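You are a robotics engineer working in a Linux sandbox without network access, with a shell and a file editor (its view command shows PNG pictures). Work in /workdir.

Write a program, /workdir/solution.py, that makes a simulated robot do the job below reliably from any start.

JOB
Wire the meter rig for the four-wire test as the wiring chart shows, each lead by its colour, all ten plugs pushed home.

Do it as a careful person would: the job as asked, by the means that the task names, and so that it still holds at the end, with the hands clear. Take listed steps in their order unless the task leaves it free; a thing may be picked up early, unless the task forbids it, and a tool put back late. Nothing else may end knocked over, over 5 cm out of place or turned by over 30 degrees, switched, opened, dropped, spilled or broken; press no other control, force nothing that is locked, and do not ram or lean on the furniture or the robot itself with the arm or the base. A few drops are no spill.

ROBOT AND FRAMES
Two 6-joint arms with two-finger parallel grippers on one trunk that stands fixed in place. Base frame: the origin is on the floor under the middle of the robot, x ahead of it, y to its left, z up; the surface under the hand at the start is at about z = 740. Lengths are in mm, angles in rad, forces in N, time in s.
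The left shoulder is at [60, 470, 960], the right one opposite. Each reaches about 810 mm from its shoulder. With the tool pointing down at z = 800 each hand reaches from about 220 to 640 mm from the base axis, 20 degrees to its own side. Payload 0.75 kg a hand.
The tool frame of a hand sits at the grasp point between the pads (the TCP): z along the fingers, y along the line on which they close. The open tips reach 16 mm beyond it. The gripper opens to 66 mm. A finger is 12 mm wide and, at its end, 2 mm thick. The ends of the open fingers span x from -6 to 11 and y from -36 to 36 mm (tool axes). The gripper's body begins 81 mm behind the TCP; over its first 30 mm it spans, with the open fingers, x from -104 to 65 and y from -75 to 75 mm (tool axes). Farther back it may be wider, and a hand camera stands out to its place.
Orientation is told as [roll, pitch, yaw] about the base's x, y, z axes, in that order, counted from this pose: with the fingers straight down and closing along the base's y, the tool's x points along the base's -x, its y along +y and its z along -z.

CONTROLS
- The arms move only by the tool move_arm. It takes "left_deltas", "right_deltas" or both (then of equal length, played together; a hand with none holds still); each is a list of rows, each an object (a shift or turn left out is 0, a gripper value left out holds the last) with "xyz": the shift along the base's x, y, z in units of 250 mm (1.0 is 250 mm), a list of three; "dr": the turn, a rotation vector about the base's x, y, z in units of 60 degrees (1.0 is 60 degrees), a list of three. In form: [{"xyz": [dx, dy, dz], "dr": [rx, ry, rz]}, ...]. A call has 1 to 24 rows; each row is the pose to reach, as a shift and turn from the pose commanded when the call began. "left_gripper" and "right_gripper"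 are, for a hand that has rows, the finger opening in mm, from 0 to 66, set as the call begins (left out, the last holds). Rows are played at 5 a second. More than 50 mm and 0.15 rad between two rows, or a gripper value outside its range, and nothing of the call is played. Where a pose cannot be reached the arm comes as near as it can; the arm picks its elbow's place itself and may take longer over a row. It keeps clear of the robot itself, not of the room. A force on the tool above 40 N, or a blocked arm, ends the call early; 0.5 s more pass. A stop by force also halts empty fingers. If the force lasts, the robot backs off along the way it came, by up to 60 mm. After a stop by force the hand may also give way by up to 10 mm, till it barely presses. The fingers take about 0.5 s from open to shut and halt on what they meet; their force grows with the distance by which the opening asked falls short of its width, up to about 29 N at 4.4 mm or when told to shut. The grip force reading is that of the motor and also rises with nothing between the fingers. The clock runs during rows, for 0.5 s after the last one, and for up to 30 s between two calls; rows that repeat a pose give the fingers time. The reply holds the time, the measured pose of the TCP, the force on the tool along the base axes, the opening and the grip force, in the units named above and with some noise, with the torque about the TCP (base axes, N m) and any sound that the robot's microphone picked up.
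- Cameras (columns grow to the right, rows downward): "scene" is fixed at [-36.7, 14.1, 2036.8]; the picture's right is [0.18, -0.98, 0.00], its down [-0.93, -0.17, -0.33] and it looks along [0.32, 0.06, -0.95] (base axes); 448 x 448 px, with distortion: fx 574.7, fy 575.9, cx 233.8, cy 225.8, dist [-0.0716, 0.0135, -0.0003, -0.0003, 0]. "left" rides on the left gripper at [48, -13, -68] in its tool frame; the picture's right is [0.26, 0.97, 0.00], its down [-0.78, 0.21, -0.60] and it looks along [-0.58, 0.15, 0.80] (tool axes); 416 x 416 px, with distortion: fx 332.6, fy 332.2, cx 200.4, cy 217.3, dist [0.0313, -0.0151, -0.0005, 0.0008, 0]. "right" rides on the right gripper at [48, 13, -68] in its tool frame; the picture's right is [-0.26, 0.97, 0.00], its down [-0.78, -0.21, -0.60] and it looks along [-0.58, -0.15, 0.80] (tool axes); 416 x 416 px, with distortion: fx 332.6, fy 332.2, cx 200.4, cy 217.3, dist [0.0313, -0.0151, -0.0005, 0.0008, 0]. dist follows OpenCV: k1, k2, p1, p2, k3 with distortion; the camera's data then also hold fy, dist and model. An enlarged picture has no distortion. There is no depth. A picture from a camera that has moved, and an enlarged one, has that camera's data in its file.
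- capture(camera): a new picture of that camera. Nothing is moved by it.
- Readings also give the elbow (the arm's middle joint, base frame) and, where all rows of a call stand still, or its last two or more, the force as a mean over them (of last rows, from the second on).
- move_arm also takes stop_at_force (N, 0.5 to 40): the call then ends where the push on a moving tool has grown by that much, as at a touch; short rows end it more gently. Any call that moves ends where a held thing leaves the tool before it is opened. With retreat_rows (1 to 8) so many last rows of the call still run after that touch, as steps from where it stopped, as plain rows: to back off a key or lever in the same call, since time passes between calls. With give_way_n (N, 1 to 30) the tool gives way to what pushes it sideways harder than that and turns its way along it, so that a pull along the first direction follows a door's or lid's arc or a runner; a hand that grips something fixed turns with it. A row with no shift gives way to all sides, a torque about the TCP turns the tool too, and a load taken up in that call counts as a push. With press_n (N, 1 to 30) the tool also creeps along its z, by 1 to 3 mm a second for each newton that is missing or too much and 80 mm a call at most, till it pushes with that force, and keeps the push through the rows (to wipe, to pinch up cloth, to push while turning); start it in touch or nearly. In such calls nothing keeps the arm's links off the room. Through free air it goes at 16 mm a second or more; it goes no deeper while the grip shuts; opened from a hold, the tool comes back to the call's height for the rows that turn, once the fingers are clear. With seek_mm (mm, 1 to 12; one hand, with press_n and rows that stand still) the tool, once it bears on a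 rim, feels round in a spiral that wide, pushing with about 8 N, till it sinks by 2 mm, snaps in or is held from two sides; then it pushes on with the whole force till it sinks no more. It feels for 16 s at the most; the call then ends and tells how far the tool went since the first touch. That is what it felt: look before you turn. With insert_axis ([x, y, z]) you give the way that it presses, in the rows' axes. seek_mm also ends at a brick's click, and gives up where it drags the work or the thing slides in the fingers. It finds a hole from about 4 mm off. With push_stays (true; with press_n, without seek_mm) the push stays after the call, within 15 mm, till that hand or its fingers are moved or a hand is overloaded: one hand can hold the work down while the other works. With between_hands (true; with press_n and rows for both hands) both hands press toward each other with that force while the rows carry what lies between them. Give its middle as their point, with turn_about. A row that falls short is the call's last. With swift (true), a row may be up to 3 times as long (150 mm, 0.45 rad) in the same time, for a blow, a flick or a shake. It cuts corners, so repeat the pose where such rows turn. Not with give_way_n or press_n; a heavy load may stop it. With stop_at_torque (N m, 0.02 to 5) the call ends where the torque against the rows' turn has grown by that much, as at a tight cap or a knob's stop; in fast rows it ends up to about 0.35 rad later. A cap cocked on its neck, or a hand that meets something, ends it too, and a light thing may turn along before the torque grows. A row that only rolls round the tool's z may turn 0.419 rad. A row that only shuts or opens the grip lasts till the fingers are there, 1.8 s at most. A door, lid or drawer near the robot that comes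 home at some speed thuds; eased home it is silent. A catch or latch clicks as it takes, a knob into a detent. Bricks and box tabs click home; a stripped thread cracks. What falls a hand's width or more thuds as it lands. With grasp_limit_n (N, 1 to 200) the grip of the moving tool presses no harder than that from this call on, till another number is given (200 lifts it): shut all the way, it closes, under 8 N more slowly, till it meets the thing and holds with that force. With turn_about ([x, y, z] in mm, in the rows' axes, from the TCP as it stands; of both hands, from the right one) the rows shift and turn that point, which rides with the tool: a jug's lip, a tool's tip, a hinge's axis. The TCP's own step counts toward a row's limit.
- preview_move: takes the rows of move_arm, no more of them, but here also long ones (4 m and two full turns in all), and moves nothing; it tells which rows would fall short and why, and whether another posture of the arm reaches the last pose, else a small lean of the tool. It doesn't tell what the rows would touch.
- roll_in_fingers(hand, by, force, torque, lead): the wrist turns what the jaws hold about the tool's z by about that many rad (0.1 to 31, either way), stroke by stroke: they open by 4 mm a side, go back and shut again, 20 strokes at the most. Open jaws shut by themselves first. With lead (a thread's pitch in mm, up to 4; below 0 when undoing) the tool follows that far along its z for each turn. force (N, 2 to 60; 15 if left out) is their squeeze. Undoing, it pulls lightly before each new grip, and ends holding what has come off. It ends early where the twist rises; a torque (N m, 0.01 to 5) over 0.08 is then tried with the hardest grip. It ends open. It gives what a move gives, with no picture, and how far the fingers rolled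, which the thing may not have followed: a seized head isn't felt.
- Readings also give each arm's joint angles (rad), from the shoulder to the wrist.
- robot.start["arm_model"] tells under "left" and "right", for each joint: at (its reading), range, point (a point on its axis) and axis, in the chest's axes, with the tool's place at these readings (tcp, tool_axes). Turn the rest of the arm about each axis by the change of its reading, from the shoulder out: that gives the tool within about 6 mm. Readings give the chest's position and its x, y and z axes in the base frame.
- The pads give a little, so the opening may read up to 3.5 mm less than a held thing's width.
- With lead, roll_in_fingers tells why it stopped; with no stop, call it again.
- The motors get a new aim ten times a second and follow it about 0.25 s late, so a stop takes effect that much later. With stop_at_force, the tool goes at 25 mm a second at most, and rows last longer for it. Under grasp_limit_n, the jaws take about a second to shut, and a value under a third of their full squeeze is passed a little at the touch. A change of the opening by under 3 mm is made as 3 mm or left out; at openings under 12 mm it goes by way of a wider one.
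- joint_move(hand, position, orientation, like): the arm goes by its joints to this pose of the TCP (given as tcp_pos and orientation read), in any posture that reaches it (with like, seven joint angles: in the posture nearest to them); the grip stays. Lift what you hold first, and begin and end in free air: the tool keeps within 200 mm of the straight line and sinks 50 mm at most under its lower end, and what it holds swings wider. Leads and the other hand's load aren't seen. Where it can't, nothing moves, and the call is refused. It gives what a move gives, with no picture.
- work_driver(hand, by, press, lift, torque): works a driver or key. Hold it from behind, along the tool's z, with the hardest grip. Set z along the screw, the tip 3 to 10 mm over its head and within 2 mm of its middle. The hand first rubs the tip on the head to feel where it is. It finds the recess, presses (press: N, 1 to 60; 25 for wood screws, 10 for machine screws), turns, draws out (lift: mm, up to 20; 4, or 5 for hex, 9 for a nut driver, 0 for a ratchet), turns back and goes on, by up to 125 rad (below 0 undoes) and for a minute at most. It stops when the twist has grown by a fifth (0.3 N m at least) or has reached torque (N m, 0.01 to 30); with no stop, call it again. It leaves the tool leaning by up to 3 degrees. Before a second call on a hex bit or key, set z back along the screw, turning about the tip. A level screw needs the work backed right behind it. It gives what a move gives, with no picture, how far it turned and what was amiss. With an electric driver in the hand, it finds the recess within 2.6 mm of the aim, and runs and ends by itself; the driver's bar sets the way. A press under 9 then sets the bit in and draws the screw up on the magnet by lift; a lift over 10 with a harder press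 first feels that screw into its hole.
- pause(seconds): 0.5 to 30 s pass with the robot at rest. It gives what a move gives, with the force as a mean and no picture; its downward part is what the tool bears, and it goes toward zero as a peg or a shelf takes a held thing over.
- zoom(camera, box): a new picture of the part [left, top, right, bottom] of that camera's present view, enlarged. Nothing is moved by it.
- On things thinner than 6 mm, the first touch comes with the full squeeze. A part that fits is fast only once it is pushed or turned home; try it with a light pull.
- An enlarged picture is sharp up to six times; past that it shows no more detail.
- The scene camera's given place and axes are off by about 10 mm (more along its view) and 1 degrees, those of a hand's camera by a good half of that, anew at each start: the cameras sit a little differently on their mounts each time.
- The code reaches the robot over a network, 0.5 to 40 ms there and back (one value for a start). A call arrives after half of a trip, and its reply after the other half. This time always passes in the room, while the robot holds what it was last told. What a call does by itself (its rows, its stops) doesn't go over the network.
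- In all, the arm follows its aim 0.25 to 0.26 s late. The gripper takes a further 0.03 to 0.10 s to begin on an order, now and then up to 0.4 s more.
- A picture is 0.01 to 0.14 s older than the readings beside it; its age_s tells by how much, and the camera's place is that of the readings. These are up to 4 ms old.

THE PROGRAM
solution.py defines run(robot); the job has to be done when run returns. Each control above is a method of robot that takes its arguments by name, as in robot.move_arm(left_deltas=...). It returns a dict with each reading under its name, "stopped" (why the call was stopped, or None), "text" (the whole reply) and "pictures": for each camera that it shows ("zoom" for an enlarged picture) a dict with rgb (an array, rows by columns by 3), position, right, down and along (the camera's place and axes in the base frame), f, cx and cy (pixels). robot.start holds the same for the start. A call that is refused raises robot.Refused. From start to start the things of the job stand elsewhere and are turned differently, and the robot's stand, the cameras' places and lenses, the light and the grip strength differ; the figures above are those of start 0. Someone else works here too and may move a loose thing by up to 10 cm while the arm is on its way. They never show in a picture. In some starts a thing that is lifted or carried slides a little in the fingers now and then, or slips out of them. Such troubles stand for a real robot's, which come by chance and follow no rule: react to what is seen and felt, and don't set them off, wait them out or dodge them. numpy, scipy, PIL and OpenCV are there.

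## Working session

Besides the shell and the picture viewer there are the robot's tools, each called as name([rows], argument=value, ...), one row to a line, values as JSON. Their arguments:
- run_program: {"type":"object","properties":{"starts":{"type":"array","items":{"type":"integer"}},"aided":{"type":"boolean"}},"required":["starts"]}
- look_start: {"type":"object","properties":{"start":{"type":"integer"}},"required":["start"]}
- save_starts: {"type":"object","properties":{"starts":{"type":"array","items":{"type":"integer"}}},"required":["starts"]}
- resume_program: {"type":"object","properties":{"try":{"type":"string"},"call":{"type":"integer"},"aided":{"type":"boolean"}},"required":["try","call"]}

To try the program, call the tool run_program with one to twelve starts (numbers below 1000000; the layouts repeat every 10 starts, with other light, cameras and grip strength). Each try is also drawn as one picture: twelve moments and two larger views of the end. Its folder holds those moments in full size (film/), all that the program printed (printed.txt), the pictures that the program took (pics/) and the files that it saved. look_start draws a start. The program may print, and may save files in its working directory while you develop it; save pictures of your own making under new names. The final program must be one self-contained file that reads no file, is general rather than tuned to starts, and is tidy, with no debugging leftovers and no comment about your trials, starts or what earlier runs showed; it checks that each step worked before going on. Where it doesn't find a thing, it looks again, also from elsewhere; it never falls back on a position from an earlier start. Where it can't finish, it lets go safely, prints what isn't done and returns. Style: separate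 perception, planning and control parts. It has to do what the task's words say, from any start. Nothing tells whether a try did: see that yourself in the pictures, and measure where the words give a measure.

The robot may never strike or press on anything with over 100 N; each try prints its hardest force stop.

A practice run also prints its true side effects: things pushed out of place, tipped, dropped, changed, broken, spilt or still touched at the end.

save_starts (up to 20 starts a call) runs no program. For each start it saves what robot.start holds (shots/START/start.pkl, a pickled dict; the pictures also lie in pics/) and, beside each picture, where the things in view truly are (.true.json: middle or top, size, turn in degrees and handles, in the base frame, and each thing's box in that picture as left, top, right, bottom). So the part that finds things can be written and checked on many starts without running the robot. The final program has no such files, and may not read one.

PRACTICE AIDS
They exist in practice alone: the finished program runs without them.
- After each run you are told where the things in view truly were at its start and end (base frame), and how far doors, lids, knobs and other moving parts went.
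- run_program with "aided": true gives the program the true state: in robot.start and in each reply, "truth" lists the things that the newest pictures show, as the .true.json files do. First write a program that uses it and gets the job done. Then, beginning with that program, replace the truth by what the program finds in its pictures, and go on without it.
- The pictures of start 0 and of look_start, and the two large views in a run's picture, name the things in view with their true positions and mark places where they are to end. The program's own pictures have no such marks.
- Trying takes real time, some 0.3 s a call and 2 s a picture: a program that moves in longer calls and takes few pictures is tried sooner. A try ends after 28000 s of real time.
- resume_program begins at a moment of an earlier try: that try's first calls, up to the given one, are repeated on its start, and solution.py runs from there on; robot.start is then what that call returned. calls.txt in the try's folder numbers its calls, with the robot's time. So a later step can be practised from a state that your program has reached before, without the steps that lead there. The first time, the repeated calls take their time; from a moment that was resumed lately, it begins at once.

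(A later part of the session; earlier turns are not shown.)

```bash
cd /workdir && cat src/00_head.py src/10_geometry.py src/45_plan.py
```

```text
"""Wire the meter rig for the four-wire test with five patch leads.

Lengths are in mm and angles in rad; a pose is a 4 x 4 matrix in the base frame.
A plug's frame sits on the front of its body with x along the pin. The rig's frame
sits mid-way along the row of sockets with x into them, y to the left and z up.
"""

from collections import Counter, namedtuple
from contextlib import suppress
from itertools import permutations, product

import cv2
import numpy as np
from scipy.ndimage import median_filter
from scipy.spatial import ConvexHull
from scipy.spatial.transform import Rotation

SIDES = {"left": 1.0, "right": -1.0}
FINGERS_DOWN = np.diag([-1.0, 1.0, -1.0])
ELBOW_STRAIGHT = 0.21
WIDEST_HEADING = 1.95
PICTURE_SIZE = 416
EDGES_PER_CLUE = 6.0
TABLE_Z = 740.0
STAND_EDGE, STAND_TOP = 190.0, 835.0

# A finger's end in the tool frame.
TIP_Z, TIP_FRONT, TIP_REAR, TIP_THICKNESS = 15.1, -1.3, 8.7, 1.7
FINGERTIP = np.array([(TIP_FRONT + TIP_REAR) / 2, 0.0, TIP_Z])
WIDE_GAP, PICK_GAP, CORD_GAP = 66.0, 22.0, 16.0

# The plugs.
BODY_LENGTH, BODY_HALF, PIN_LENGTH, PLUG_LENGTH = 32.0, 6.0, 16.5, 42.0
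CORD_LENGTH, CORD_RADIUS = 390.0, 1.6

# The rig: its sockets from left to right, and the heights of its top and foot over them.
SOCKET_Y = (213.0, 173.0, 111.0, 71.0, 9.0, -31.0, -71.0, -111.0, -173.0, -213.0)
RED_SOCKETS = (1, 2, 4, 5, 8)
RIG_TOP, RIG_FOOT, RIG_DEPTH, RIG_HALF = 22.0, -34.0, 110.0, 241.0
SOCKET_Z = TABLE_Z - RIG_FOOT
# ======================================================================
# Geometry
# ======================================================================

X, Y, Z = np.eye(3)
POSE_SCALE = np.array([1.0, 1.0, 1.0, 0.005, 0.005, 0.005])


def turn(rotvec):
    """Rotation matrix of a rotation vector."""
    return cv2.Rodrigues(np.asarray(rotvec, float))[0]


def pose_of(rotation=np.eye(3), position=(0.0, 0.0, 0.0)):
    pose = np.eye(4)
    pose[:3, :3], pose[:3, 3] = rotation, position
    return pose


def step_pose(step):
    """Pose of a six-vector: shift, then rotation vector."""
    return pose_of(turn(step[3:6]), step[:3])


def pose_step(pose):
    """Six-vector of a pose; the inverse of step_pose."""
    return np.r_[pose[:3, 3], Rotation.from_matrix(pose[:3, :3]).as_rotvec()]


def inverse(pose):
    return pose_of(pose[:3, :3].T, -pose[:3, :3].T @ pose[:3, 3])


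def apply(pose, points):
    return np.asarray(points, float) @ pose[:3, :3].T + pose[:3, 3]


def shifted(pose, shift):
    """The pose moved along the base axes."""
    return pose_of(pose[:3, :3], pose[:3, 3] + np.asarray(shift, float))


def along(pose, distance):
    """The pose moved along its own x."""
    return shifted(pose, distance * pose[:3, 0])


def flat_pose(x, y, z, heading):
    return pose_of(turn(heading * Z), (x, y, z))


def heading_of(pose):
    return np.arctan2(pose[1, 0], pose[0, 0])


def pose_gap(start, end):
    """Shift and turn, both in base axes, that take one pose to another."""
    return np.r_[end[:3, 3] - start[:3, 3], Rotation.from_matrix(end[:3, :3] @ start[:3, :3].T).as_rotvec()]


def blend(start, end, share):
    gap = pose_gap(start, end) * share
    return pose_of(turn(gap[3:]) @ start[:3, :3], start[:3, 3] + gap[:3])


def unit(vectors):
    vectors = np.asarray(vectors, float)
    return vectors / np.maximum(np.linalg.norm(vectors, axis=-1, keepdims=True), 1e-12)


def box_distance(points, low, high):
    beyond = np.maximum(np.subtract(low, points), np.subtract(points, high))
    return np.linalg.norm(np.maximum(beyond, 0.0), axis=-1) + np.minimum(beyond.max(-1), 0.0)


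def tool_rotation(heading=0.0, pitch=0.0, roll=0.0):
    """Fingers down, leaned forward by pitch, rolled about the heading, then headed."""
    return turn(heading * Z) @ turn(roll * X) @ turn(-pitch * Y) @ FINGERS_DOWN


def tool_heading(tool):
    return np.arctan2(-tool[0, 1], tool[1, 1])


class Kinematics:
    """The six joints of one arm, as the robot describes them."""

    MOVING = [0, 1, 3, 4, 5, 6]
    EASY = np.array([0.5, 0.2, 1.4, 0.0, 1.4, 0.5])
    STIFFNESS = 1000.0 * np.array([72.0, 260.0, 330.0, 68.0, 160.0, 50.0])
    LEVER = np.array([1.0, 1.0, 1.0, 200.0, 200.0, 200.0])

    def __init__(self, start, side):
        model = start["arm_model"][side]
        chest = pose_of(position=np.round(start["chest position"]))
        self.rest = np.array(model["at"])[self.MOVING]
        self.points = apply(chest, model["point"])[self.MOVING]
        self.axes = unit(np.array(model["axis"])[self.MOVING])
        self.low, self.high = np.array(model["range"])[self.MOVING].T
        self.low[2] = ELBOW_STRAIGHT
        self.tool = chest @ pose_of(Rotation.from_matrix(np.transpose(model["tool_axes"])).as_matrix(), model["tcp"])

    def chain(self, angles):
        """Tool pose, and the joints' points and axes, at these angles."""
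        link, points, axes = np.eye(4), [], []
        for point, axis, angle in zip(self.points, self.axes, angles - self.rest):
            points.append(link[:3, :3] @ point + link[:3, 3])
            axes.append(link[:3, :3] @ axis)
            rotation = turn(axis * angle)
            link = link @ pose_of(rotation, point - rotation @ point)
        return link @ self.tool, np.array(points), np.array(axes)

    def forward(self, angles):
        return self.chain(angles)[0]

    def jacobian(self, angles):
        tool, points, axes = self.chain(angles)
        return tool, np.vstack([np.cross(axes, tool[:3, 3] - points).T, axes.T])

    def solve(self, pose, guess):
        """Angles nearest the guess that give the pose, and the miss in mm."""
        angles, miss = np.array(guess, float), np.inf
        for _ in range(40):
            tool, jacobian = self.jacobian(angles)
            error, jacobian = pose_gap(tool, pose) * self.LEVER, jacobian * self.LEVER[:, None]
            last, miss = miss, np.linalg.norm(error)
            if miss < 0.01 or abs(last - miss) < 1e-3 * miss:
                break
            step = np.linalg.solve(jacobian.T @ jacobian + np.eye(6), jacobian.T @ error)
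            angles = np.clip(angles + step * min(1.0, 0.4 / np.abs(step).max()), self.low, self.high)
        return angles, miss
# ======================================================================
# Planning
# ======================================================================

Grasp = namedtuple("Grasp", "pitch roll pinch backwards")
Step = namedtuple("Step", "plug socket side receiver keep_clear", defaults=((),))
Push = namedtuple("Push", "socket side")
Tug = namedtuple("Tug", "colour side pinch goal")
PLAIN_GRASP = Grasp(np.radians(15.0), 0.0, -19.0, False)


def tool_on_plug(grasp):
    """The tool's pose in the frame of the plug, with the fingertips clear of the mat."""
    rotation = tool_rotation(np.pi * grasp.backwards, grasp.pitch, grasp.roll)
    dip = 5.0 * abs(np.sin(grasp.pitch)) + (PICK_GAP / 2 + TIP_THICKNESS) * abs(np.sin(grasp.roll))
    return pose_of(rotation, (grasp.pinch, 0.0, max(-1.6, 1.0 + dip - BODY_HALF)) - rotation @ FINGERTIP)


def hand_points(gap):
    """Points on the fingers and on the gripper's body, in the tool frame."""
    fingers = [finger_corners(gap, sign, height)[4:] for sign in (1, -1) for height in np.arange(0.0, 96.0, 4.0)]
    middles = [(corners[:2] + corners[2:]) / 2 for corners in fingers]
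    body = np.array(list(product(np.linspace(-104, 65, 7), np.linspace(-75, 75, 7), (-81.0,))))
    return np.vstack(fingers + middles + [body, box_corners((35, -30, -90), (75, 30, -55))])


class Planner:
    """Chooses what to do next and how, from the wiring and the plugs that are in sockets."""

    HOVER, NEAREST_X = 70.0, 325.0
    EASY_BEND, LEAST_BEND = 1.1, 0.7

    def __init__(self, calibration, wiring, seated):
        self.calibration, self.wiring, self.seated = calibration, wiring, seated
        self.setbacks, self.asides, self.layers = Counter(), Counter(), Counter()
        self.pinched, self.last_colour = [], None

    def failures(self, colour):
        return sum(self.setbacks[colour, side] for side in SIDES)

    def forgive(self, colour):
        for side in SIDES:
            del self.setbacks[colour, side]

    def note_moved(self, colour):
        self.layers[colour] = max(self.layers.values(), default=0) + 1

    def sockets(self, colour):
        return [socket for socket, wanted in enumerate(self.wiring) if wanted == colour]

    def bend(self, side, tool):
        return self.calibration.arms[side].bend(tool)

    def clearance(self, tool, gap, but=None):
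        """The distance from the hand to the stand, the rig, its lugs and the plugs in it."""
        points = apply(tool, hand_points(gap))
        boxes = [(RIG_BOX.min(0), RIG_BOX.max(0)),
                 ((42.0, -RIG_HALF - 22.0, RIG_FOOT), (68.0, RIG_HALF + 22.0, RIG_FOOT + 5.0))]
        boxes += [((-PLUG_LENGTH, SOCKET_Y[socket] - 7.5, -7.5), (0.0, SOCKET_Y[socket] + 7.5, 7.5))
                  for socket in self.seated if socket != but]
        on_rig = apply(inverse(self.calibration.rig), points)
        return min(box_distance(points, (-999, -999, 0), (STAND_EDGE, 999, STAND_TOP)).min(),
                   *(box_distance(on_rig, *box).min() for box in boxes))

    def lies_before(self, plug, socket, depth=58.0, width=40.0):
        """Whether a loose plug lies so near a socket that a plug in it would be in the way."""
        ahead, aside, _ = apply(inverse(self.calibration.socket(socket)), middle_of(plug))
        return ahead > -depth and abs(aside) < width

    def grasp(self, side, plug, view=None):
        """The best way for that hand to take a loose plug, and its cost; None if there is none."""
        pinches = np.array([-19.0, -22.0, -16.0, -25.0, -13.0])
        costs = 0.15 * np.abs(pinches - pinches[self.failures(plug.colour) % 4]) + 1.0 * (pinches > -15.0)
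        if view:
            swept = np.array(list(product(np.arange(-6, 7, 1.5), (-13, -11, -9, 9, 11, 13), (4.0,))))
            costs += 25.0 * view.clutter(apply(plug.pose, swept + np.outer(pinches, X)[:, None])).mean(1)
        best = None
        for (pitch, pitch_cost), roll, backwards in product(((15, 0), (22, 1), (30, 3), (3, 7)), (0, -12, 12, -24, 24),
                                                            (False, True)):
            for pinch, cost in zip(pinches, costs + pitch_cost + roll ** 2 / 40.0 + 20.0 * backwards):
                if best and cost >= best[1]:
                    continue
                grasp = Grasp(np.radians(pitch), np.radians(roll), pinch, backwards)
                tool = plug.pose @ tool_on_plug(grasp)
                bend = self.bend(side, shifted(tool, self.HOVER * Z))
                if bend < self.LEAST_BEND:
                    break
                cost += 10.0 * max(0.0, self.EASY_BEND - bend)
                if (not best or cost < best[1]) and all(self.clearance(shifted(tool, up * Z), PICK_GAP) > 2.5
                                                        for up in (0.0, 15.0, 30.0)):
                    best = grasp, cost
        return best

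    def hover(self, side, plug, grasp, orbit):
        """A pose behind and over a grasp, swung round the plug, from which the camera shows all of it."""
        tool, middle = plug.pose @ tool_on_plug(grasp), middle_of(plug)
        back = (15.0 + 65.0 * grasp.pitch) * turn(tool_heading(tool) * Z)[:, 0]
        for share, up in product((1.0, -1.0, 0.6, -0.6, 0.0), self.HOVER + np.array([-8.0, 12.0, 32.0])):
            swing = flat_pose(*middle, -SIDES[side] * orbit * share) @ pose_of(position=-middle)
            pose = swing @ shifted(tool, up * Z - back)
            if self.bend(side, pose) >= self.LEAST_BEND and self.clearance(pose, WIDE_GAP) > 12.0:
                return pose
        return shifted(tool, self.HOVER * Z)

    def way_back(self, side, tool, plug):
        """The shift that draws a gripped plug back along itself, as far as there is room to get its pin from under a cord."""
        back = -unit(plug.pose[:3, 0] * (X + Y))
        for distance in (48.0, 36.0, 24.0):
            ends = [shifted(tool, distance * back + up * Z) for up in (4.0, self.HOVER)]
            if all(self.bend(side, end) >= self.LEAST_BEND and self.clearance(end, PICK_GAP) > 8.0 for end in ends):
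                return distance * back
        return np.zeros(3)

    def seat(self, side, socket, held):
        """The plug's pose in the socket, rolled so that the arm reaches it with ease; None if it cannot."""
        best = None
        for roll in (0, 10, 20, 28):
            seat = self.calibration.socket(socket) @ pose_of(turn(-SIDES[side] * np.radians(roll) * X))
            tool = seat @ inverse(held)
            bend = self.bend(side, tool)
            if bend >= self.EASY_BEND and self.clearance(tool, BODY_HALF * 2, but=socket) > 1.0:
                best = seat
                if bend >= 1.3:
                    break
        return best

    def servers(self, socket):
        """The hands that can push a plug into a socket, the nearer one first."""
        held = inverse(tool_on_plug(PLAIN_GRASP))
        sides = sorted(SIDES, key=lambda side: -SIDES[side] * self.calibration.socket(socket)[1, 3])
        return sides[:1] + [side for side in sides[1:] if self.seat(side, socket, held) is not None]

    def taker(self, plug, servers=tuple(SIDES)):
        """The hand that had best take a loose plug, favouring those that can plug it in; None if neither can."""
        options = [(found[1] + 8.0 * (side not in servers) + 2.0 * (side != servers[0])
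                    + 4.0 * self.setbacks[plug.colour, side], side)
                   for side, found in ((side, self.grasp(side, plug)) for side in SIDES) if found]
        return min(options)[1] if options else None

    def covered(self, colours, points, margin=25.0):
        """Which points lie where the cords of these leads will hang."""
        ahead, aside, _ = np.moveaxis(apply(inverse(self.calibration.rig), points), -1, 0)
        covered = np.zeros(aside.shape, bool)
        for colour in colours:
            left, right = (SOCKET_Y[socket] for socket in self.sockets(colour))
            depth = PLUG_LENGTH + 0.35 * np.sqrt(CORD_LENGTH ** 2 - (left - right) ** 2)
            covered |= (ahead > -depth - 0.5 * margin) & (aside < left + margin) & (aside > right - margin)
        return covered

    def way_out(self, plug, colours):
        """How far a loose plug has to be moved to be clear of the cords of these leads."""
        shifts = np.multiply.outer(np.arange(0.0, 600.0, 20.0), [Y, -Y, -X])
        points = apply(plug.pose, np.outer([0.0, -PLUG_LENGTH], X)) + shifts[:, :, None]
        clear = ~self.covered(colours, points).any(-1) & (points[..., 0].min(-1) > self.NEAREST_X - PLUG_LENGTH)
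        return 20.0 * np.argmax(clear.any(-1))

    def lies_on(self, upper, lower, loose):
        """Whether one loose lead was laid down across another, which would then drag it along."""
        above, below = ([middle_of(plug)[1] for plug in loose if plug.colour == colour] for colour in (upper, lower))
        return self.layers[upper] > self.layers[lower] and min(above) < max(below) and min(below) < max(above)

    def order(self, loose):
        """The order of the unfinished leads in which they get least in each other's way."""
        colours = sorted({plug.colour for plug in loose})
        urgency = {colour: 400.0 * any(socket in self.seated for socket in self.sockets(colour))
                   + 200.0 * (colour == self.last_colour) + 5.0 * self.asides[colour] - 120.0 * self.failures(colour)
                   for colour in colours}
        costs = {}

        def clearing(colour, earlier):
            if (colour, earlier) not in costs:
                ways = [self.way_out(plug, earlier) for plug in loose if plug.colour == colour]
                costs[colour, earlier] = (sum(way + 100.0 * (way > 0) for way in ways)
                                          + 350.0 * sum(self.lies_on(colour, lower, loose) for lower in earlier))
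            return costs[colour, earlier]

        return min(permutations(colours), key=lambda order: sum(
            clearing(colour, frozenset(order[:place])) + min(place, 1 + 0.1 * place) * urgency[colour]
            for place, colour in enumerate(order)))

    def pairs(self, colour, loose):
        """The loose plugs of a lead with their sockets, the one nearer the middle first."""
        sockets = [socket for socket in self.sockets(colour) if socket not in self.seated]
        plugs = sorted([plug for plug in loose if plug.colour == colour], key=lambda plug: -plug.score)
        if len(sockets) == 1 or len(plugs) == 1:
            return [(plug, min(sockets, key=lambda socket: abs(self.calibration.socket(socket)[1, 3] - plug.pose[1, 3])))
                    for plug in plugs]
        pairs = zip(sorted(plugs[:2], key=lambda plug: -plug.pose[1, 3]), sockets)
        return sorted(pairs, key=lambda pair: abs(pair[0].pose[1, 3]))

    def step_aside(self, plug, keep_clear):
        """The step that moves a loose plug out of the way; None if that has been tried enough."""
        side = self.taker(plug) if self.asides[plug.colour] < 5 else None
        if side:
            self.asides[plug.colour] += 1
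            return Step(plug, None, side, side, keep_clear)
        return None

    def next_step(self, loose):
        """The most promising step; None if no loose plug is wanted and within reach."""
        sure = [plug for plug in loose if plug.score >= SURE_SCORE]
        for plugs in (sure, loose):
            order = self.order(plugs)
            for colour in order:
                for plug, socket in self.pairs(colour, plugs):
                    servers = self.servers(socket)
                    side = self.taker(plug, servers)
                    if not side:
                        continue
                    self.last_colour = colour
                    for other in sorted(sure, key=lambda other: -abs(other.pose[1, 3])):
                        if other.colour == colour:
                            blocks = other is not plug and side in servers and self.lies_before(other, socket)
                        else:
                            blocks = self.way_out(other, [colour]) > 0
                        aside = blocks and self.step_aside(other, {colour, *order[:order.index(other.colour)]})
                        if aside:
                            return aside
                    return Step(plug, socket if side in servers else None, side, servers[0])
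        return None

    def resting_place(self, step, held, tool, loose, views):
        """A free place at which this hand can lay its plug down and the receiver can take it."""
        places = np.array([flat_pose(x, y, self.calibration.mat_z(x, y) + BODY_HALF, heading)
                           for x in np.arange(self.NEAREST_X, self.calibration.rig[0, 3] - 69.0, 12.0)
                           for y in np.arange(-348.0, 450.0, 12.0) for heading in np.radians((0, -35, 35, -70, 70))])
        footprint = np.array(list(product(np.arange(-44.0, 13.0, 3.0), np.arange(-15.0, 16.0, 3.0), (0.0,))))
        points = footprint @ places[:, :3, :3].transpose(0, 2, 1) + places[:, None, :3, 3]
        costs = 600.0 * np.max([view.clutter(points) for view in views], axis=0).mean(1)
        costs += 0.3 * np.linalg.norm(places[:, :2, 3] - tool[:2, 3], axis=1) + 100.0 * np.abs(places[:, 1, 0])
        costs += 500.0 * self.covered(step.keep_clear, points, 35.0).any(1)
        costs += 1.2 * np.maximum(0.0, 45.0 - SIDES[step.receiver] * places[:, 1, 3]) * (step.receiver != step.side)
        for other in loose:
            if other is not step.plug:
                costs += 300.0 * (np.linalg.norm(points - middle_of(other), axis=-1).min(1) < 25.0)
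        for socket in set(self.sockets(step.plug.colour)) & set(self.seated):
            rear = apply(self.calibration.socket(socket), -PLUG_LENGTH * X)
            costs += 10.0 * np.maximum(0.0, np.linalg.norm(points[:, 0] - rear, axis=1) - 0.82 * CORD_LENGTH)
        for place, roll in product(places[np.argsort(costs)], np.radians((0.0, 10.0, 20.0))):
            rolled = shifted(place, 9.0 * roll * Z) @ pose_of(turn(-SIDES[step.side] * roll * X))
            laying = rolled @ inverse(held)
            if (abs(tool_heading(laying) - tool_heading(tool)) < 2.1 and self.bend(step.side, laying) >= 0.9
                    and self.bend(step.receiver, place @ tool_on_plug(PLAIN_GRASP)) >= 0.9
                    and self.clearance(laying, PICK_GAP) > 5.0):
                return rolled
        return None

    def pinch(self, side, stretch):
        """The tool pose at which that hand pinches a stretch of cord on the mat; None if it cannot."""
        for pitch, roll, heading in product((0, 15, 30), (0, -12, 12), (0.0, np.pi)):
            rotation = tool_rotation(heading, *np.radians((pitch, roll)))
            tool = stretch @ pose_of(rotation, -rotation @ FINGERTIP - (CORD_RADIUS - 0.04 * pitch) * Z)
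            if self.bend(side, shifted(tool, self.HOVER * Z)) >= self.LEAST_BEND and all(
                    self.clearance(shifted(tool, up * Z), CORD_GAP) > 3.0 for up in (0.0, 15.0, 30.0)):
                return tool
        return None

    def tug(self, colour, loose, traces):
        """Where to take the cord of a plug that cannot be taken itself, and where to draw it; None if nowhere."""
        stuck = [apply(plug.pose, -(PLUG_LENGTH + 15.0) * X) for plug in loose if plug.colour == colour][:1]
        homes = [apply(self.calibration.socket(socket), -PLUG_LENGTH * X)
                 for socket in self.sockets(colour) if socket in self.seated]
        others = np.vstack([points for other, points in traces.items() if other != colour])
        near_rig = self.calibration.rig[0, 3] - PLUG_LENGTH - 75.0

        def cost(stretch):
            place, beside = stretch[:3, 3], np.abs(apply(inverse(stretch), others)[:, :2])
            return (sum(np.linalg.norm(place - end) for end in stuck) - 0.6 * sum(np.linalg.norm(place - end) for end in homes)
                    + 10.0 * np.sum(np.all(beside < (11.0, CORD_GAP / 2 + 6.0), axis=1)) + 2.5 * max(0.0, place[0] - near_rig)
                    + 150.0 * sum(np.linalg.norm(place - tried) < 15.0 for tried in self.pinched))

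        for stretch in sorted(cord_stretches(traces[colour]), key=cost):
            place = stretch[:3, 3]
            goals = np.array([(x, place[1] + aside, place[2]) for x in (270.0, 300.0, 330.0)
                              for aside in np.arange(-150.0, 151.0, 15.0)])
            gains = np.minimum(np.linalg.norm(goals - (stuck or [place])[0], axis=1), 230.0) - 0.5 * goals[:, 0]
            for home in homes:
                slack = 0.92 * CORD_LENGTH - np.linalg.norm(place - stuck[0]) if stuck else np.linalg.norm(place - home)
                gains -= 3.0 * np.maximum(0.0, np.linalg.norm(goals - home, axis=1) - slack)
            gains -= 0.1 * np.abs(goals[:, 1] - place[1])
            for side in sorted(SIDES, key=lambda side: -SIDES[side] * place[1]):
                tool = self.pinch(side, stretch)
                for goal in goals[np.argsort(-gains)[:20]] if tool is not None else ():
                    end = shifted(tool, goal - place)
                    if self.bend(side, end) >= self.LEAST_BEND and self.clearance(end, CORD_GAP) > 10.0:
                        self.pinched.append(place)
                        return Tug(colour, side, tool, end)
        return None
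```

```bash
cd /workdir && cat src/50_hand.py src/60_bench.py
```

```text
# ======================================================================
# Control: one hand
# ======================================================================


class Trouble(Exception):
    """A step did not work."""


class Hand:
    """Moves one hand to true poses, leading each joint by the lag of its friction."""

    ROW_TURN, ROWS = 0.11, 24
    LAG = np.array([0.001, 0.0125, 0.005, 0.002, 0.002, 0.002])

    def __init__(self, robot, side, model):
        self.robot, self.side, self.model = robot, side, model
        self.heard = ""
        self.read(robot.start)
        self.aim = self.angles.copy()

    def read(self, reply):
        self.reported = reported_tool(reply, self.side)
        rounded = np.array(reply[f"{self.side}_joint angles"])[Kinematics.MOVING]
        self.angles = self.model.kinematics.solve(self.reported, rounded)[0]
        self.gap = reply[f"{self.side}_finger_gap"]
        self.force = np.array(reply[f"{self.side}_ft_force"])
        self.heard += str(reply.get("heard") or "")
        debug_set(self, reply)

    def has_heard(self, sound):
        """Whether that sound was heard since this was last asked."""
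        heard, self.heard = sound in self.heard, self.heard.replace(sound, "")
        return heard

    @property
    def pose(self):
        return self.model.tool(self.angles)

    def look(self, box=(0, 0, PICTURE_SIZE, PICTURE_SIZE)):
        """A picture of that part of the hand camera's view."""
        data = self.robot.zoom(camera=self.side, box=[int(edge) for edge in box])["pictures"]["zoom"]
        return HandPicture(data, self.model, self.angles, self.gap)

    @property
    def holds_plug(self):
        return 7.5 <= self.gap <= 13.3

    def look_closely(self, size=PICTURE_SIZE // 2):
        """The whole view in four enlarged parts."""
        return [self.look((left, top, left + size, top + size))
                for left, top in product((0, PICTURE_SIZE - size), repeat=2)]

    def look_at(self, points):
        """An enlarged picture of these points."""
        lens = self.robot.start["pictures"][self.side]
        local = apply(inverse(self.pose @ self.model.mount), points)
        pixels = local[:, :2] / np.maximum(local[:, 2:], 1.0) * lens["f"] + (lens["cx"], lens["cy"])
        pixels = np.clip(pixels, 0, PICTURE_SIZE)
        size = np.clip(np.ptp(pixels, axis=0).max(), PICTURE_SIZE // 5, PICTURE_SIZE).round()
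        corner = np.clip((pixels.min(0) + pixels.max(0) - size) / 2, 0, PICTURE_SIZE - size).round()
        return self.look(np.r_[corner, corner + size])

    def send(self, steps, gap=None, **options):
        """Play rows of shift and turn; returns why the call was stopped, if it was."""
        options[f"{self.side}_deltas"] = [{"xyz": (step[:3] / 250.0).tolist(), "dr": (step[3:] * 3 / np.pi).tolist()}
                                          for step in steps]
        if gap is not None:
            options[f"{self.side}_gripper"] = float(gap)
        try:
            reply = self.robot.move_arm(**options)
        except self.robot.Refused as refusal:
            raise Trouble(f"a move of the {self.side} arm was refused: {refusal}") from refusal
        self.read(reply)
        if reply["stopped"]:
            self.relax()
        return reply["stopped"]

    def path(self, poses, pace):
        """Joint angles along straight lines through the poses, slowing down toward the last."""
        path, start = [self.angles], self.pose
        for end in poses:
            gap = pose_gap(start, end)
            count = int(np.ceil(max(np.linalg.norm(gap[:3]) / pace, np.linalg.norm(gap[3:]) / self.ROW_TURN, 1e-6)))
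            shares = np.arange(1, count + 1) / count
            if end is poses[-1] and count > 1:
                shares = np.r_[shares[:-1], 1.0 - 0.3 / count, 1.0]
            for share in shares:
                angles, miss = self.model.solve(blend(start, end, share), path[-1])
                if miss > 1.0:
                    raise Trouble(f"the {self.side} arm cannot reach {end[:3, 3].round()}")
                path.append(angles)
            start = end

    def move(self, *poses, pace=30.0, hold=0, gap=None, most_drag=None):
        """Go through the poses in free air; with most_drag, by short stretches and only while nothing holds the hand back."""
        path = self.path(poses, pace)
        slack, aims = np.clip(self.aim - self.angles, -self.LAG, self.LAG), []
        for before, angles in zip(path, path[1:]):
            slack = np.clip(slack + 10.0 * (angles - before), -self.LAG, self.LAG)
            aims.append(angles + slack)
        aims += aims[-1:] * hold
        rows = 2 if most_drag else self.ROWS
        for first in range(0, len(aims), rows):
            chunk = aims[first:first + rows]
            stopped = self.send([pose_gap(self.model.tool(self.aim), self.model.tool(aim)) for aim in chunk], gap)
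            if stopped:
                raise Trouble(f"the {self.side} arm was stopped: {stopped}")
            self.aim = chunk[-1]
            drag = np.linalg.norm(pose_gap(self.pose, self.model.tool(path[:first + rows + 1][-1]))[:3])
            debug_if(most_drag and drag > 12, '   drag', drag.round(), self.pose[:3, 3].round(), self.force)
            if most_drag and drag > most_drag:
                raise Trouble(f"something holds the {self.side} hand back")
        self.aim = self.angles + slack

    def travel(self, pose, gap=None):
        """Go to a far pose, turning the wrist the way that stays within its range."""
        first, last = tool_heading(self.pose), tool_heading(pose)
        middle = pose_of(tool_rotation((first + last) / 2, 0.2), blend(self.pose, pose, 0.5)[:3, 3])
        route = (middle, pose) if abs(last - first) > 2.0 else (pose,)
        self.move(*route, hold=1, gap=gap)

    def point_jacobian(self, point, angles):
        """How a point of the tool frame shifts and turns with each joint."""
        tool, jacobian = self.model.kinematics.jacobian(angles + self.model.offsets)
        return np.vstack([jacobian[:3] + np.cross(jacobian[3:].T, tool[:3, :3] @ point).T, jacobian[3:]])

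    def compliance(self, point, pose):
        """How far a point of the tool frame shifts and turns for each newton along the base axes, at a tool pose."""
        jacobian = self.point_jacobian(point, self.model.solve(pose, self.angles)[0])
        return jacobian / Kinematics.STIFFNESS @ jacobian[:3].T

    def slide(self, shift, point=(0.0, 0.0, 0.0), pace=10.0, hold=0, gap=None):
        """Shift a point of the tool frame in free air. Rows that do not turn are played more exactly."""
        jacobian = self.point_jacobian(point, self.angles)
        to_joints, to_point = np.linalg.inv(jacobian)[:, :3], jacobian[:3]
        start, command = self.aim - self.angles, np.array(shift, float)
        for _ in range(60):
            slack = np.clip(start + to_joints @ command, -self.LAG, self.LAG)
            command += 0.7 * (shift - to_point @ (start + to_joints @ command - slack))
        count = min(int(np.linalg.norm(shift) / pace) + 1, self.ROWS - hold)
        shares = np.r_[np.arange(1, count + 1) / count, np.ones(hold)]
        stopped = self.send([np.r_[command - (1.0 - share) * np.asarray(shift), np.zeros(3)] for share in shares], gap)
        if stopped:
            raise Trouble(f"the {self.side} arm was stopped: {stopped}")
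        self.aim = self.angles + slack

    def press(self, shift, rows=1):
        """Shift the command while the hand is in touch with something; returns why it was stopped, if it was."""
        aim = self.model.solve(shifted(self.model.tool(self.aim), shift), self.aim)[0]
        stopped = self.send([np.r_[shift, np.zeros(3)] * (row + 1) / rows for row in range(rows)])
        if not stopped:
            self.aim = aim
        return stopped

    @property
    def lead(self):
        """How far the command lies from where the hand is."""
        return np.linalg.norm(pose_gap(self.pose, self.model.tool(self.aim))[:3])

    def unload(self, point):
        """Take back the push on a point of the tool frame."""
        self.press(self.compliance(point, self.pose)[:3] @ self.force, rows=2)

    def relax(self):
        """Take the pose that the hand is in as its command."""
        self.aim = self.angles.copy()

    def grip(self, gap, rows=3, **options):
        self.send([np.zeros(6)] * rows, gap, **options)

    def bring(self, point, place, within, tries=3):
        """Slide a point of the tool frame to a place; returns what is left of the way."""
        for attempt in range(tries + 1):
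            way = place - apply(self.pose, point)
            if np.linalg.norm(way) < within or attempt == tries:
                return way
            self.slide(way, point)
# ======================================================================
# Control: looking round the bench
# ======================================================================


def side_pose(side, x, y, z, heading=0.0, pitch=0.0, roll=0.0):
    """A tool pose given in degrees for the left hand, mirrored for the right one."""
    sign = SIDES[side]
    return pose_of(tool_rotation(*np.radians([sign * heading, pitch, -sign * roll])), (x, sign * y, z))


class Bench:
    """Both hands, and what their cameras and ears have found out.

    seated tells for each socket with a plug in it how far that plug stands out.
    """

    LOOKOUT = (405, 330, 1060, -95, -15)
    OTHER_VIEWS = ((400, 70, 950, -8, 0), (300, 110, 960, -8, -12), (330, 330, 980, -8, -12), (440, 310, 960, -8, -8))
    FINGER_VIEWS = ((400, 330, 980, 17, 35), (400, 380, 1020, 35, 50), (380, 330, 900, 0, -15))
    SEARCH_VIEWS = ((330, 70, 950, -12, 17), (350, 160, 920, -9, 14), (380, 280, 950, -30, 14))
    RIG_VIEWS = ((-90, 150, 90, 0, 15, 0), (-50, 190, 55, -20, 25, 0), (-40, 110, 110, 20, 5, 0),
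                 (-130, 60, 60, -25, 20, 0), (-45, 30, 55, 0, 25, 20), (-45, -40, 55, 0, 25, 30),
                 (-140, -20, 70, 10, 30, 5), (-45, 100, 50, 0, 15, 25), (-65, 180, 50, 0, 15, 0))
    SOCKET_VIEWS = ((-45, 10, 60, 0, 12, 10), (-70, 30, 65, -15, 15, 10), (-35, 0, 75, 10, 10, 20))
    CHART_VIEWS = ((380, 100, 1020, -17, 60), (380, 130, 1020, -33, 52), (400, 120, 1030, -20, 42), (380, 60, 1020, -3, 60))
    SURELY_HOME, HOME_WITHIN, CATCH_WITHIN = 0.3, 0.8, 4.5

    def __init__(self, robot):
        self.calibration = Calibration(robot.start)
        self.hands = {side: Hand(robot, side, self.calibration.arms[side]) for side in SIDES}
        self.seated, self.snapped, self.loose, self.views = {}, set(), [], []

    def park(self, hand):
        hand.travel(side_pose(hand.side, *self.LOOKOUT), gap=WIDE_GAP)

    def clear_hands(self):
        """Open the fingers and take both hands up and away, as far as they will go."""
        for hand, _ in product(self.hands.values(), range(3)):
            with suppress(Trouble):
                hand.relax()
                if hand.pose[2, 3] < SOCKET_Z + 100.0:
                    hand.grip(max(hand.gap, PICK_GAP))
                    hand.slide(-60.0 * hand.pose[:3, 2])
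                self.park(hand)

    def calibrate(self):
        for hand in self.hands.values():
            self.see_fingers(hand)
        for hand in self.hands.values():
            self.search_rig(hand)
            self.see_rig(hand)
            self.park(hand)

    def see_fingers(self, hand):
        for view in self.FINGER_VIEWS:
            hand.move(side_pose(hand.side, *view), gap=WIDE_GAP, hold=1)
            fit = fit_fingers(hand.look(), hand.look_closely(), hand.gap, hand.model.mount)
            debug('fingers', hand.side, fit and (fit.found, fit.share))
            if fit:
                return self.calibration.add_fingers(hand.side, fit)
        raise Trouble(f"the {hand.side} camera does not show its fingers")

    def search_rig(self, hand):
        for view in self.SEARCH_VIEWS:
            hand.move(side_pose(hand.side, *view), hold=2)
            details = hand.look_closely()
            fit = find_rig(hand.look(), details)
            debug('search', hand.side, fit and (fit.found, fit.share))
            if fit:
                self.calibration.add_sighting(hand.side, details[0], fit)
                return self.calibration.solve()
        raise Trouble(f"the {hand.side} camera does not find the rig")

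    def see_rig(self, hand):
        """Sight the rig from many postures, which tells the joints' offsets."""
        calibration = self.calibration
        for view in self.RIG_VIEWS:
            pose = shifted(calibration.rig @ side_pose(hand.side, *view), -0.7 * calibration.rig[1, 3] * Y)
            angles, miss = hand.model.solve(pose, hand.angles)
            if miss > 0.1 or angles[2] < 0.7:
                debug('skip', view)
                continue
            hand.move(pose, hold=2)
            details = hand.look_closely()
            hand.model.note_mount(hand.reported, details[0].told)
            fit = fit_rig(details, calibration.rig, 7.0) or fit_rig(details, calibration.rig, 16.0)
            debug(' view', fit and (fit.found, round(fit.share, 2)))
            if fit:
                calibration.add_sighting(hand.side, details[0], fit)
                misses = calibration.solve()
        debug('misses', misses, 'offsets', np.degrees(hand.model.offsets), 'rig', pose_step(calibration.rig) * [1, 1, 1, 57.3, 57.3, 57.3])

    def read_wiring(self):
        """The colour of the lead that belongs in each socket."""
        for hand in self.hands.values():
            for view in self.CHART_VIEWS:
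                hand.travel(side_pose(hand.side, *view))
                wiring = read_chart(hand.look(), self.calibration.rig)
                if wiring:
                    self.park(hand)
                    return wiring
            self.park(hand)
        raise Trouble("the wiring chart cannot be read")

    def mat_view(self, picture, *bounds):
        solids = [Solid(apply(self.calibration.rig, RIG_BOX))]
        solids += [Solid(apply(self.seated_pose(socket), np.vstack([PLUG_BODY.corners, PLUG_RELIEF.corners])))
                   for socket in self.seated]
        return MatView(picture, self.calibration, solids, *bounds)

    def possible(self, plugs):
        """The plugs without those that would lie inside the rig."""
        into = inverse(self.calibration.rig)
        return [plug for plug in plugs
                if box_distance(apply(into @ plug.pose, 0.5 * PLUG_TIP), RIG_BOX.min(0), RIG_BOX.max(0)) > -3.0]

    def survey(self, colours):
        """Find the loose plugs from both lookouts."""
        self.views = [self.mat_view(picture) for hand in self.hands.values() for picture in hand.look_closely(244)]
        self.loose = self.possible(distinct([plug for view in self.views for plug in view.plugs(colours)]))

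    def search(self, colours):
        """Look for more loose plugs from other places."""
        for hand in self.hands.values():
            for view in self.OTHER_VIEWS:
                hand.travel(side_pose(hand.side, *view))
                self.views.append(self.mat_view(hand.look()))
                self.loose = self.possible(distinct(self.loose + self.views[-1].plugs(colours)))
            self.park(hand)

    def look_again(self, hand, plug):
        """A close look at a loose plug: the plug as it seems to lie now, if it is seen, and the view of it."""
        middle = middle_of(plug)
        for picture in (lambda: hand.look_at(middle + box_corners((-50, -50, 0), (50, 50, 12))), hand.look):
            view = self.mat_view(picture(), middle[:2] - 150.0, middle[:2] + 150.0)
            near = [seen for seen in self.possible(view.plugs([plug.colour], 0.5))
                    if np.linalg.norm(middle_of(seen) - middle) < (70.0 if seen.score > 0.65 else 15.0)]
            if near:
                return min(near, key=lambda seen: np.linalg.norm(middle_of(seen) - middle)), view
        return None, None

    def see_held(self, hand, colour, held):
        """The pose of the plug in the tool frame, or None if it is not made out; and whether a cord rides on its pin."""
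        if not hand.holds_plug:
            raise Trouble(f"the {colour} plug is not in the fingers")
        picture = hand.look_at(apply(hand.pose @ held, PLUG_BOX))
        seen = fit_held_plug(picture, colour, held, hand.gap)
        return seen, seen is not None and cord_on_pin(picture, colour, seen)

    def see_socket(self, hand, socket, colour, views=()):
        """Note what is in a socket, as seen from where the hand is, or from as many of these views as it takes."""
        seat, outs = self.calibration.socket(socket), []
        for view in views or (None,):
            if view:
                hand.travel(seat @ side_pose(hand.side, *view), gap=WIDE_GAP)
            plug = fit_seated_plug(hand.look_at(apply(seat, PLUG_BOX * 1.2)), colour, seat)
            if plug:
                outs.append(-apply(inverse(seat), plug.pose[:3, 3])[0])
                if np.mean(outs) < self.SURELY_HOME:
                    break
        self.seated.pop(socket, None)
        if outs:
            self.seated[socket] = np.median(outs)
        if views and self.seated.get(socket, np.inf) > self.CATCH_WITHIN:
            self.snapped.discard(socket)

    def inspect(self, sockets, wiring):
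        """See what is in these sockets, each with the nearer hand."""
        for hand in self.hands.values():
            sign = SIDES[hand.side]
            own = [socket for socket in sockets if sign * self.calibration.socket(socket)[1, 3] > 0]
            for socket in sorted(own, key=lambda socket: sign * socket):
                self.see_socket(hand, socket, wiring[socket], self.SOCKET_VIEWS)
            if own:
                self.park(hand)

    def seated_pose(self, socket):
        return along(self.calibration.socket(socket), -self.seated[socket])

    def is_home(self, socket):
        """Whether a plug has snapped into the socket and is not seen to stand out."""
        return socket in self.snapped and self.seated.get(socket, np.inf) < self.HOME_WITHIN
```

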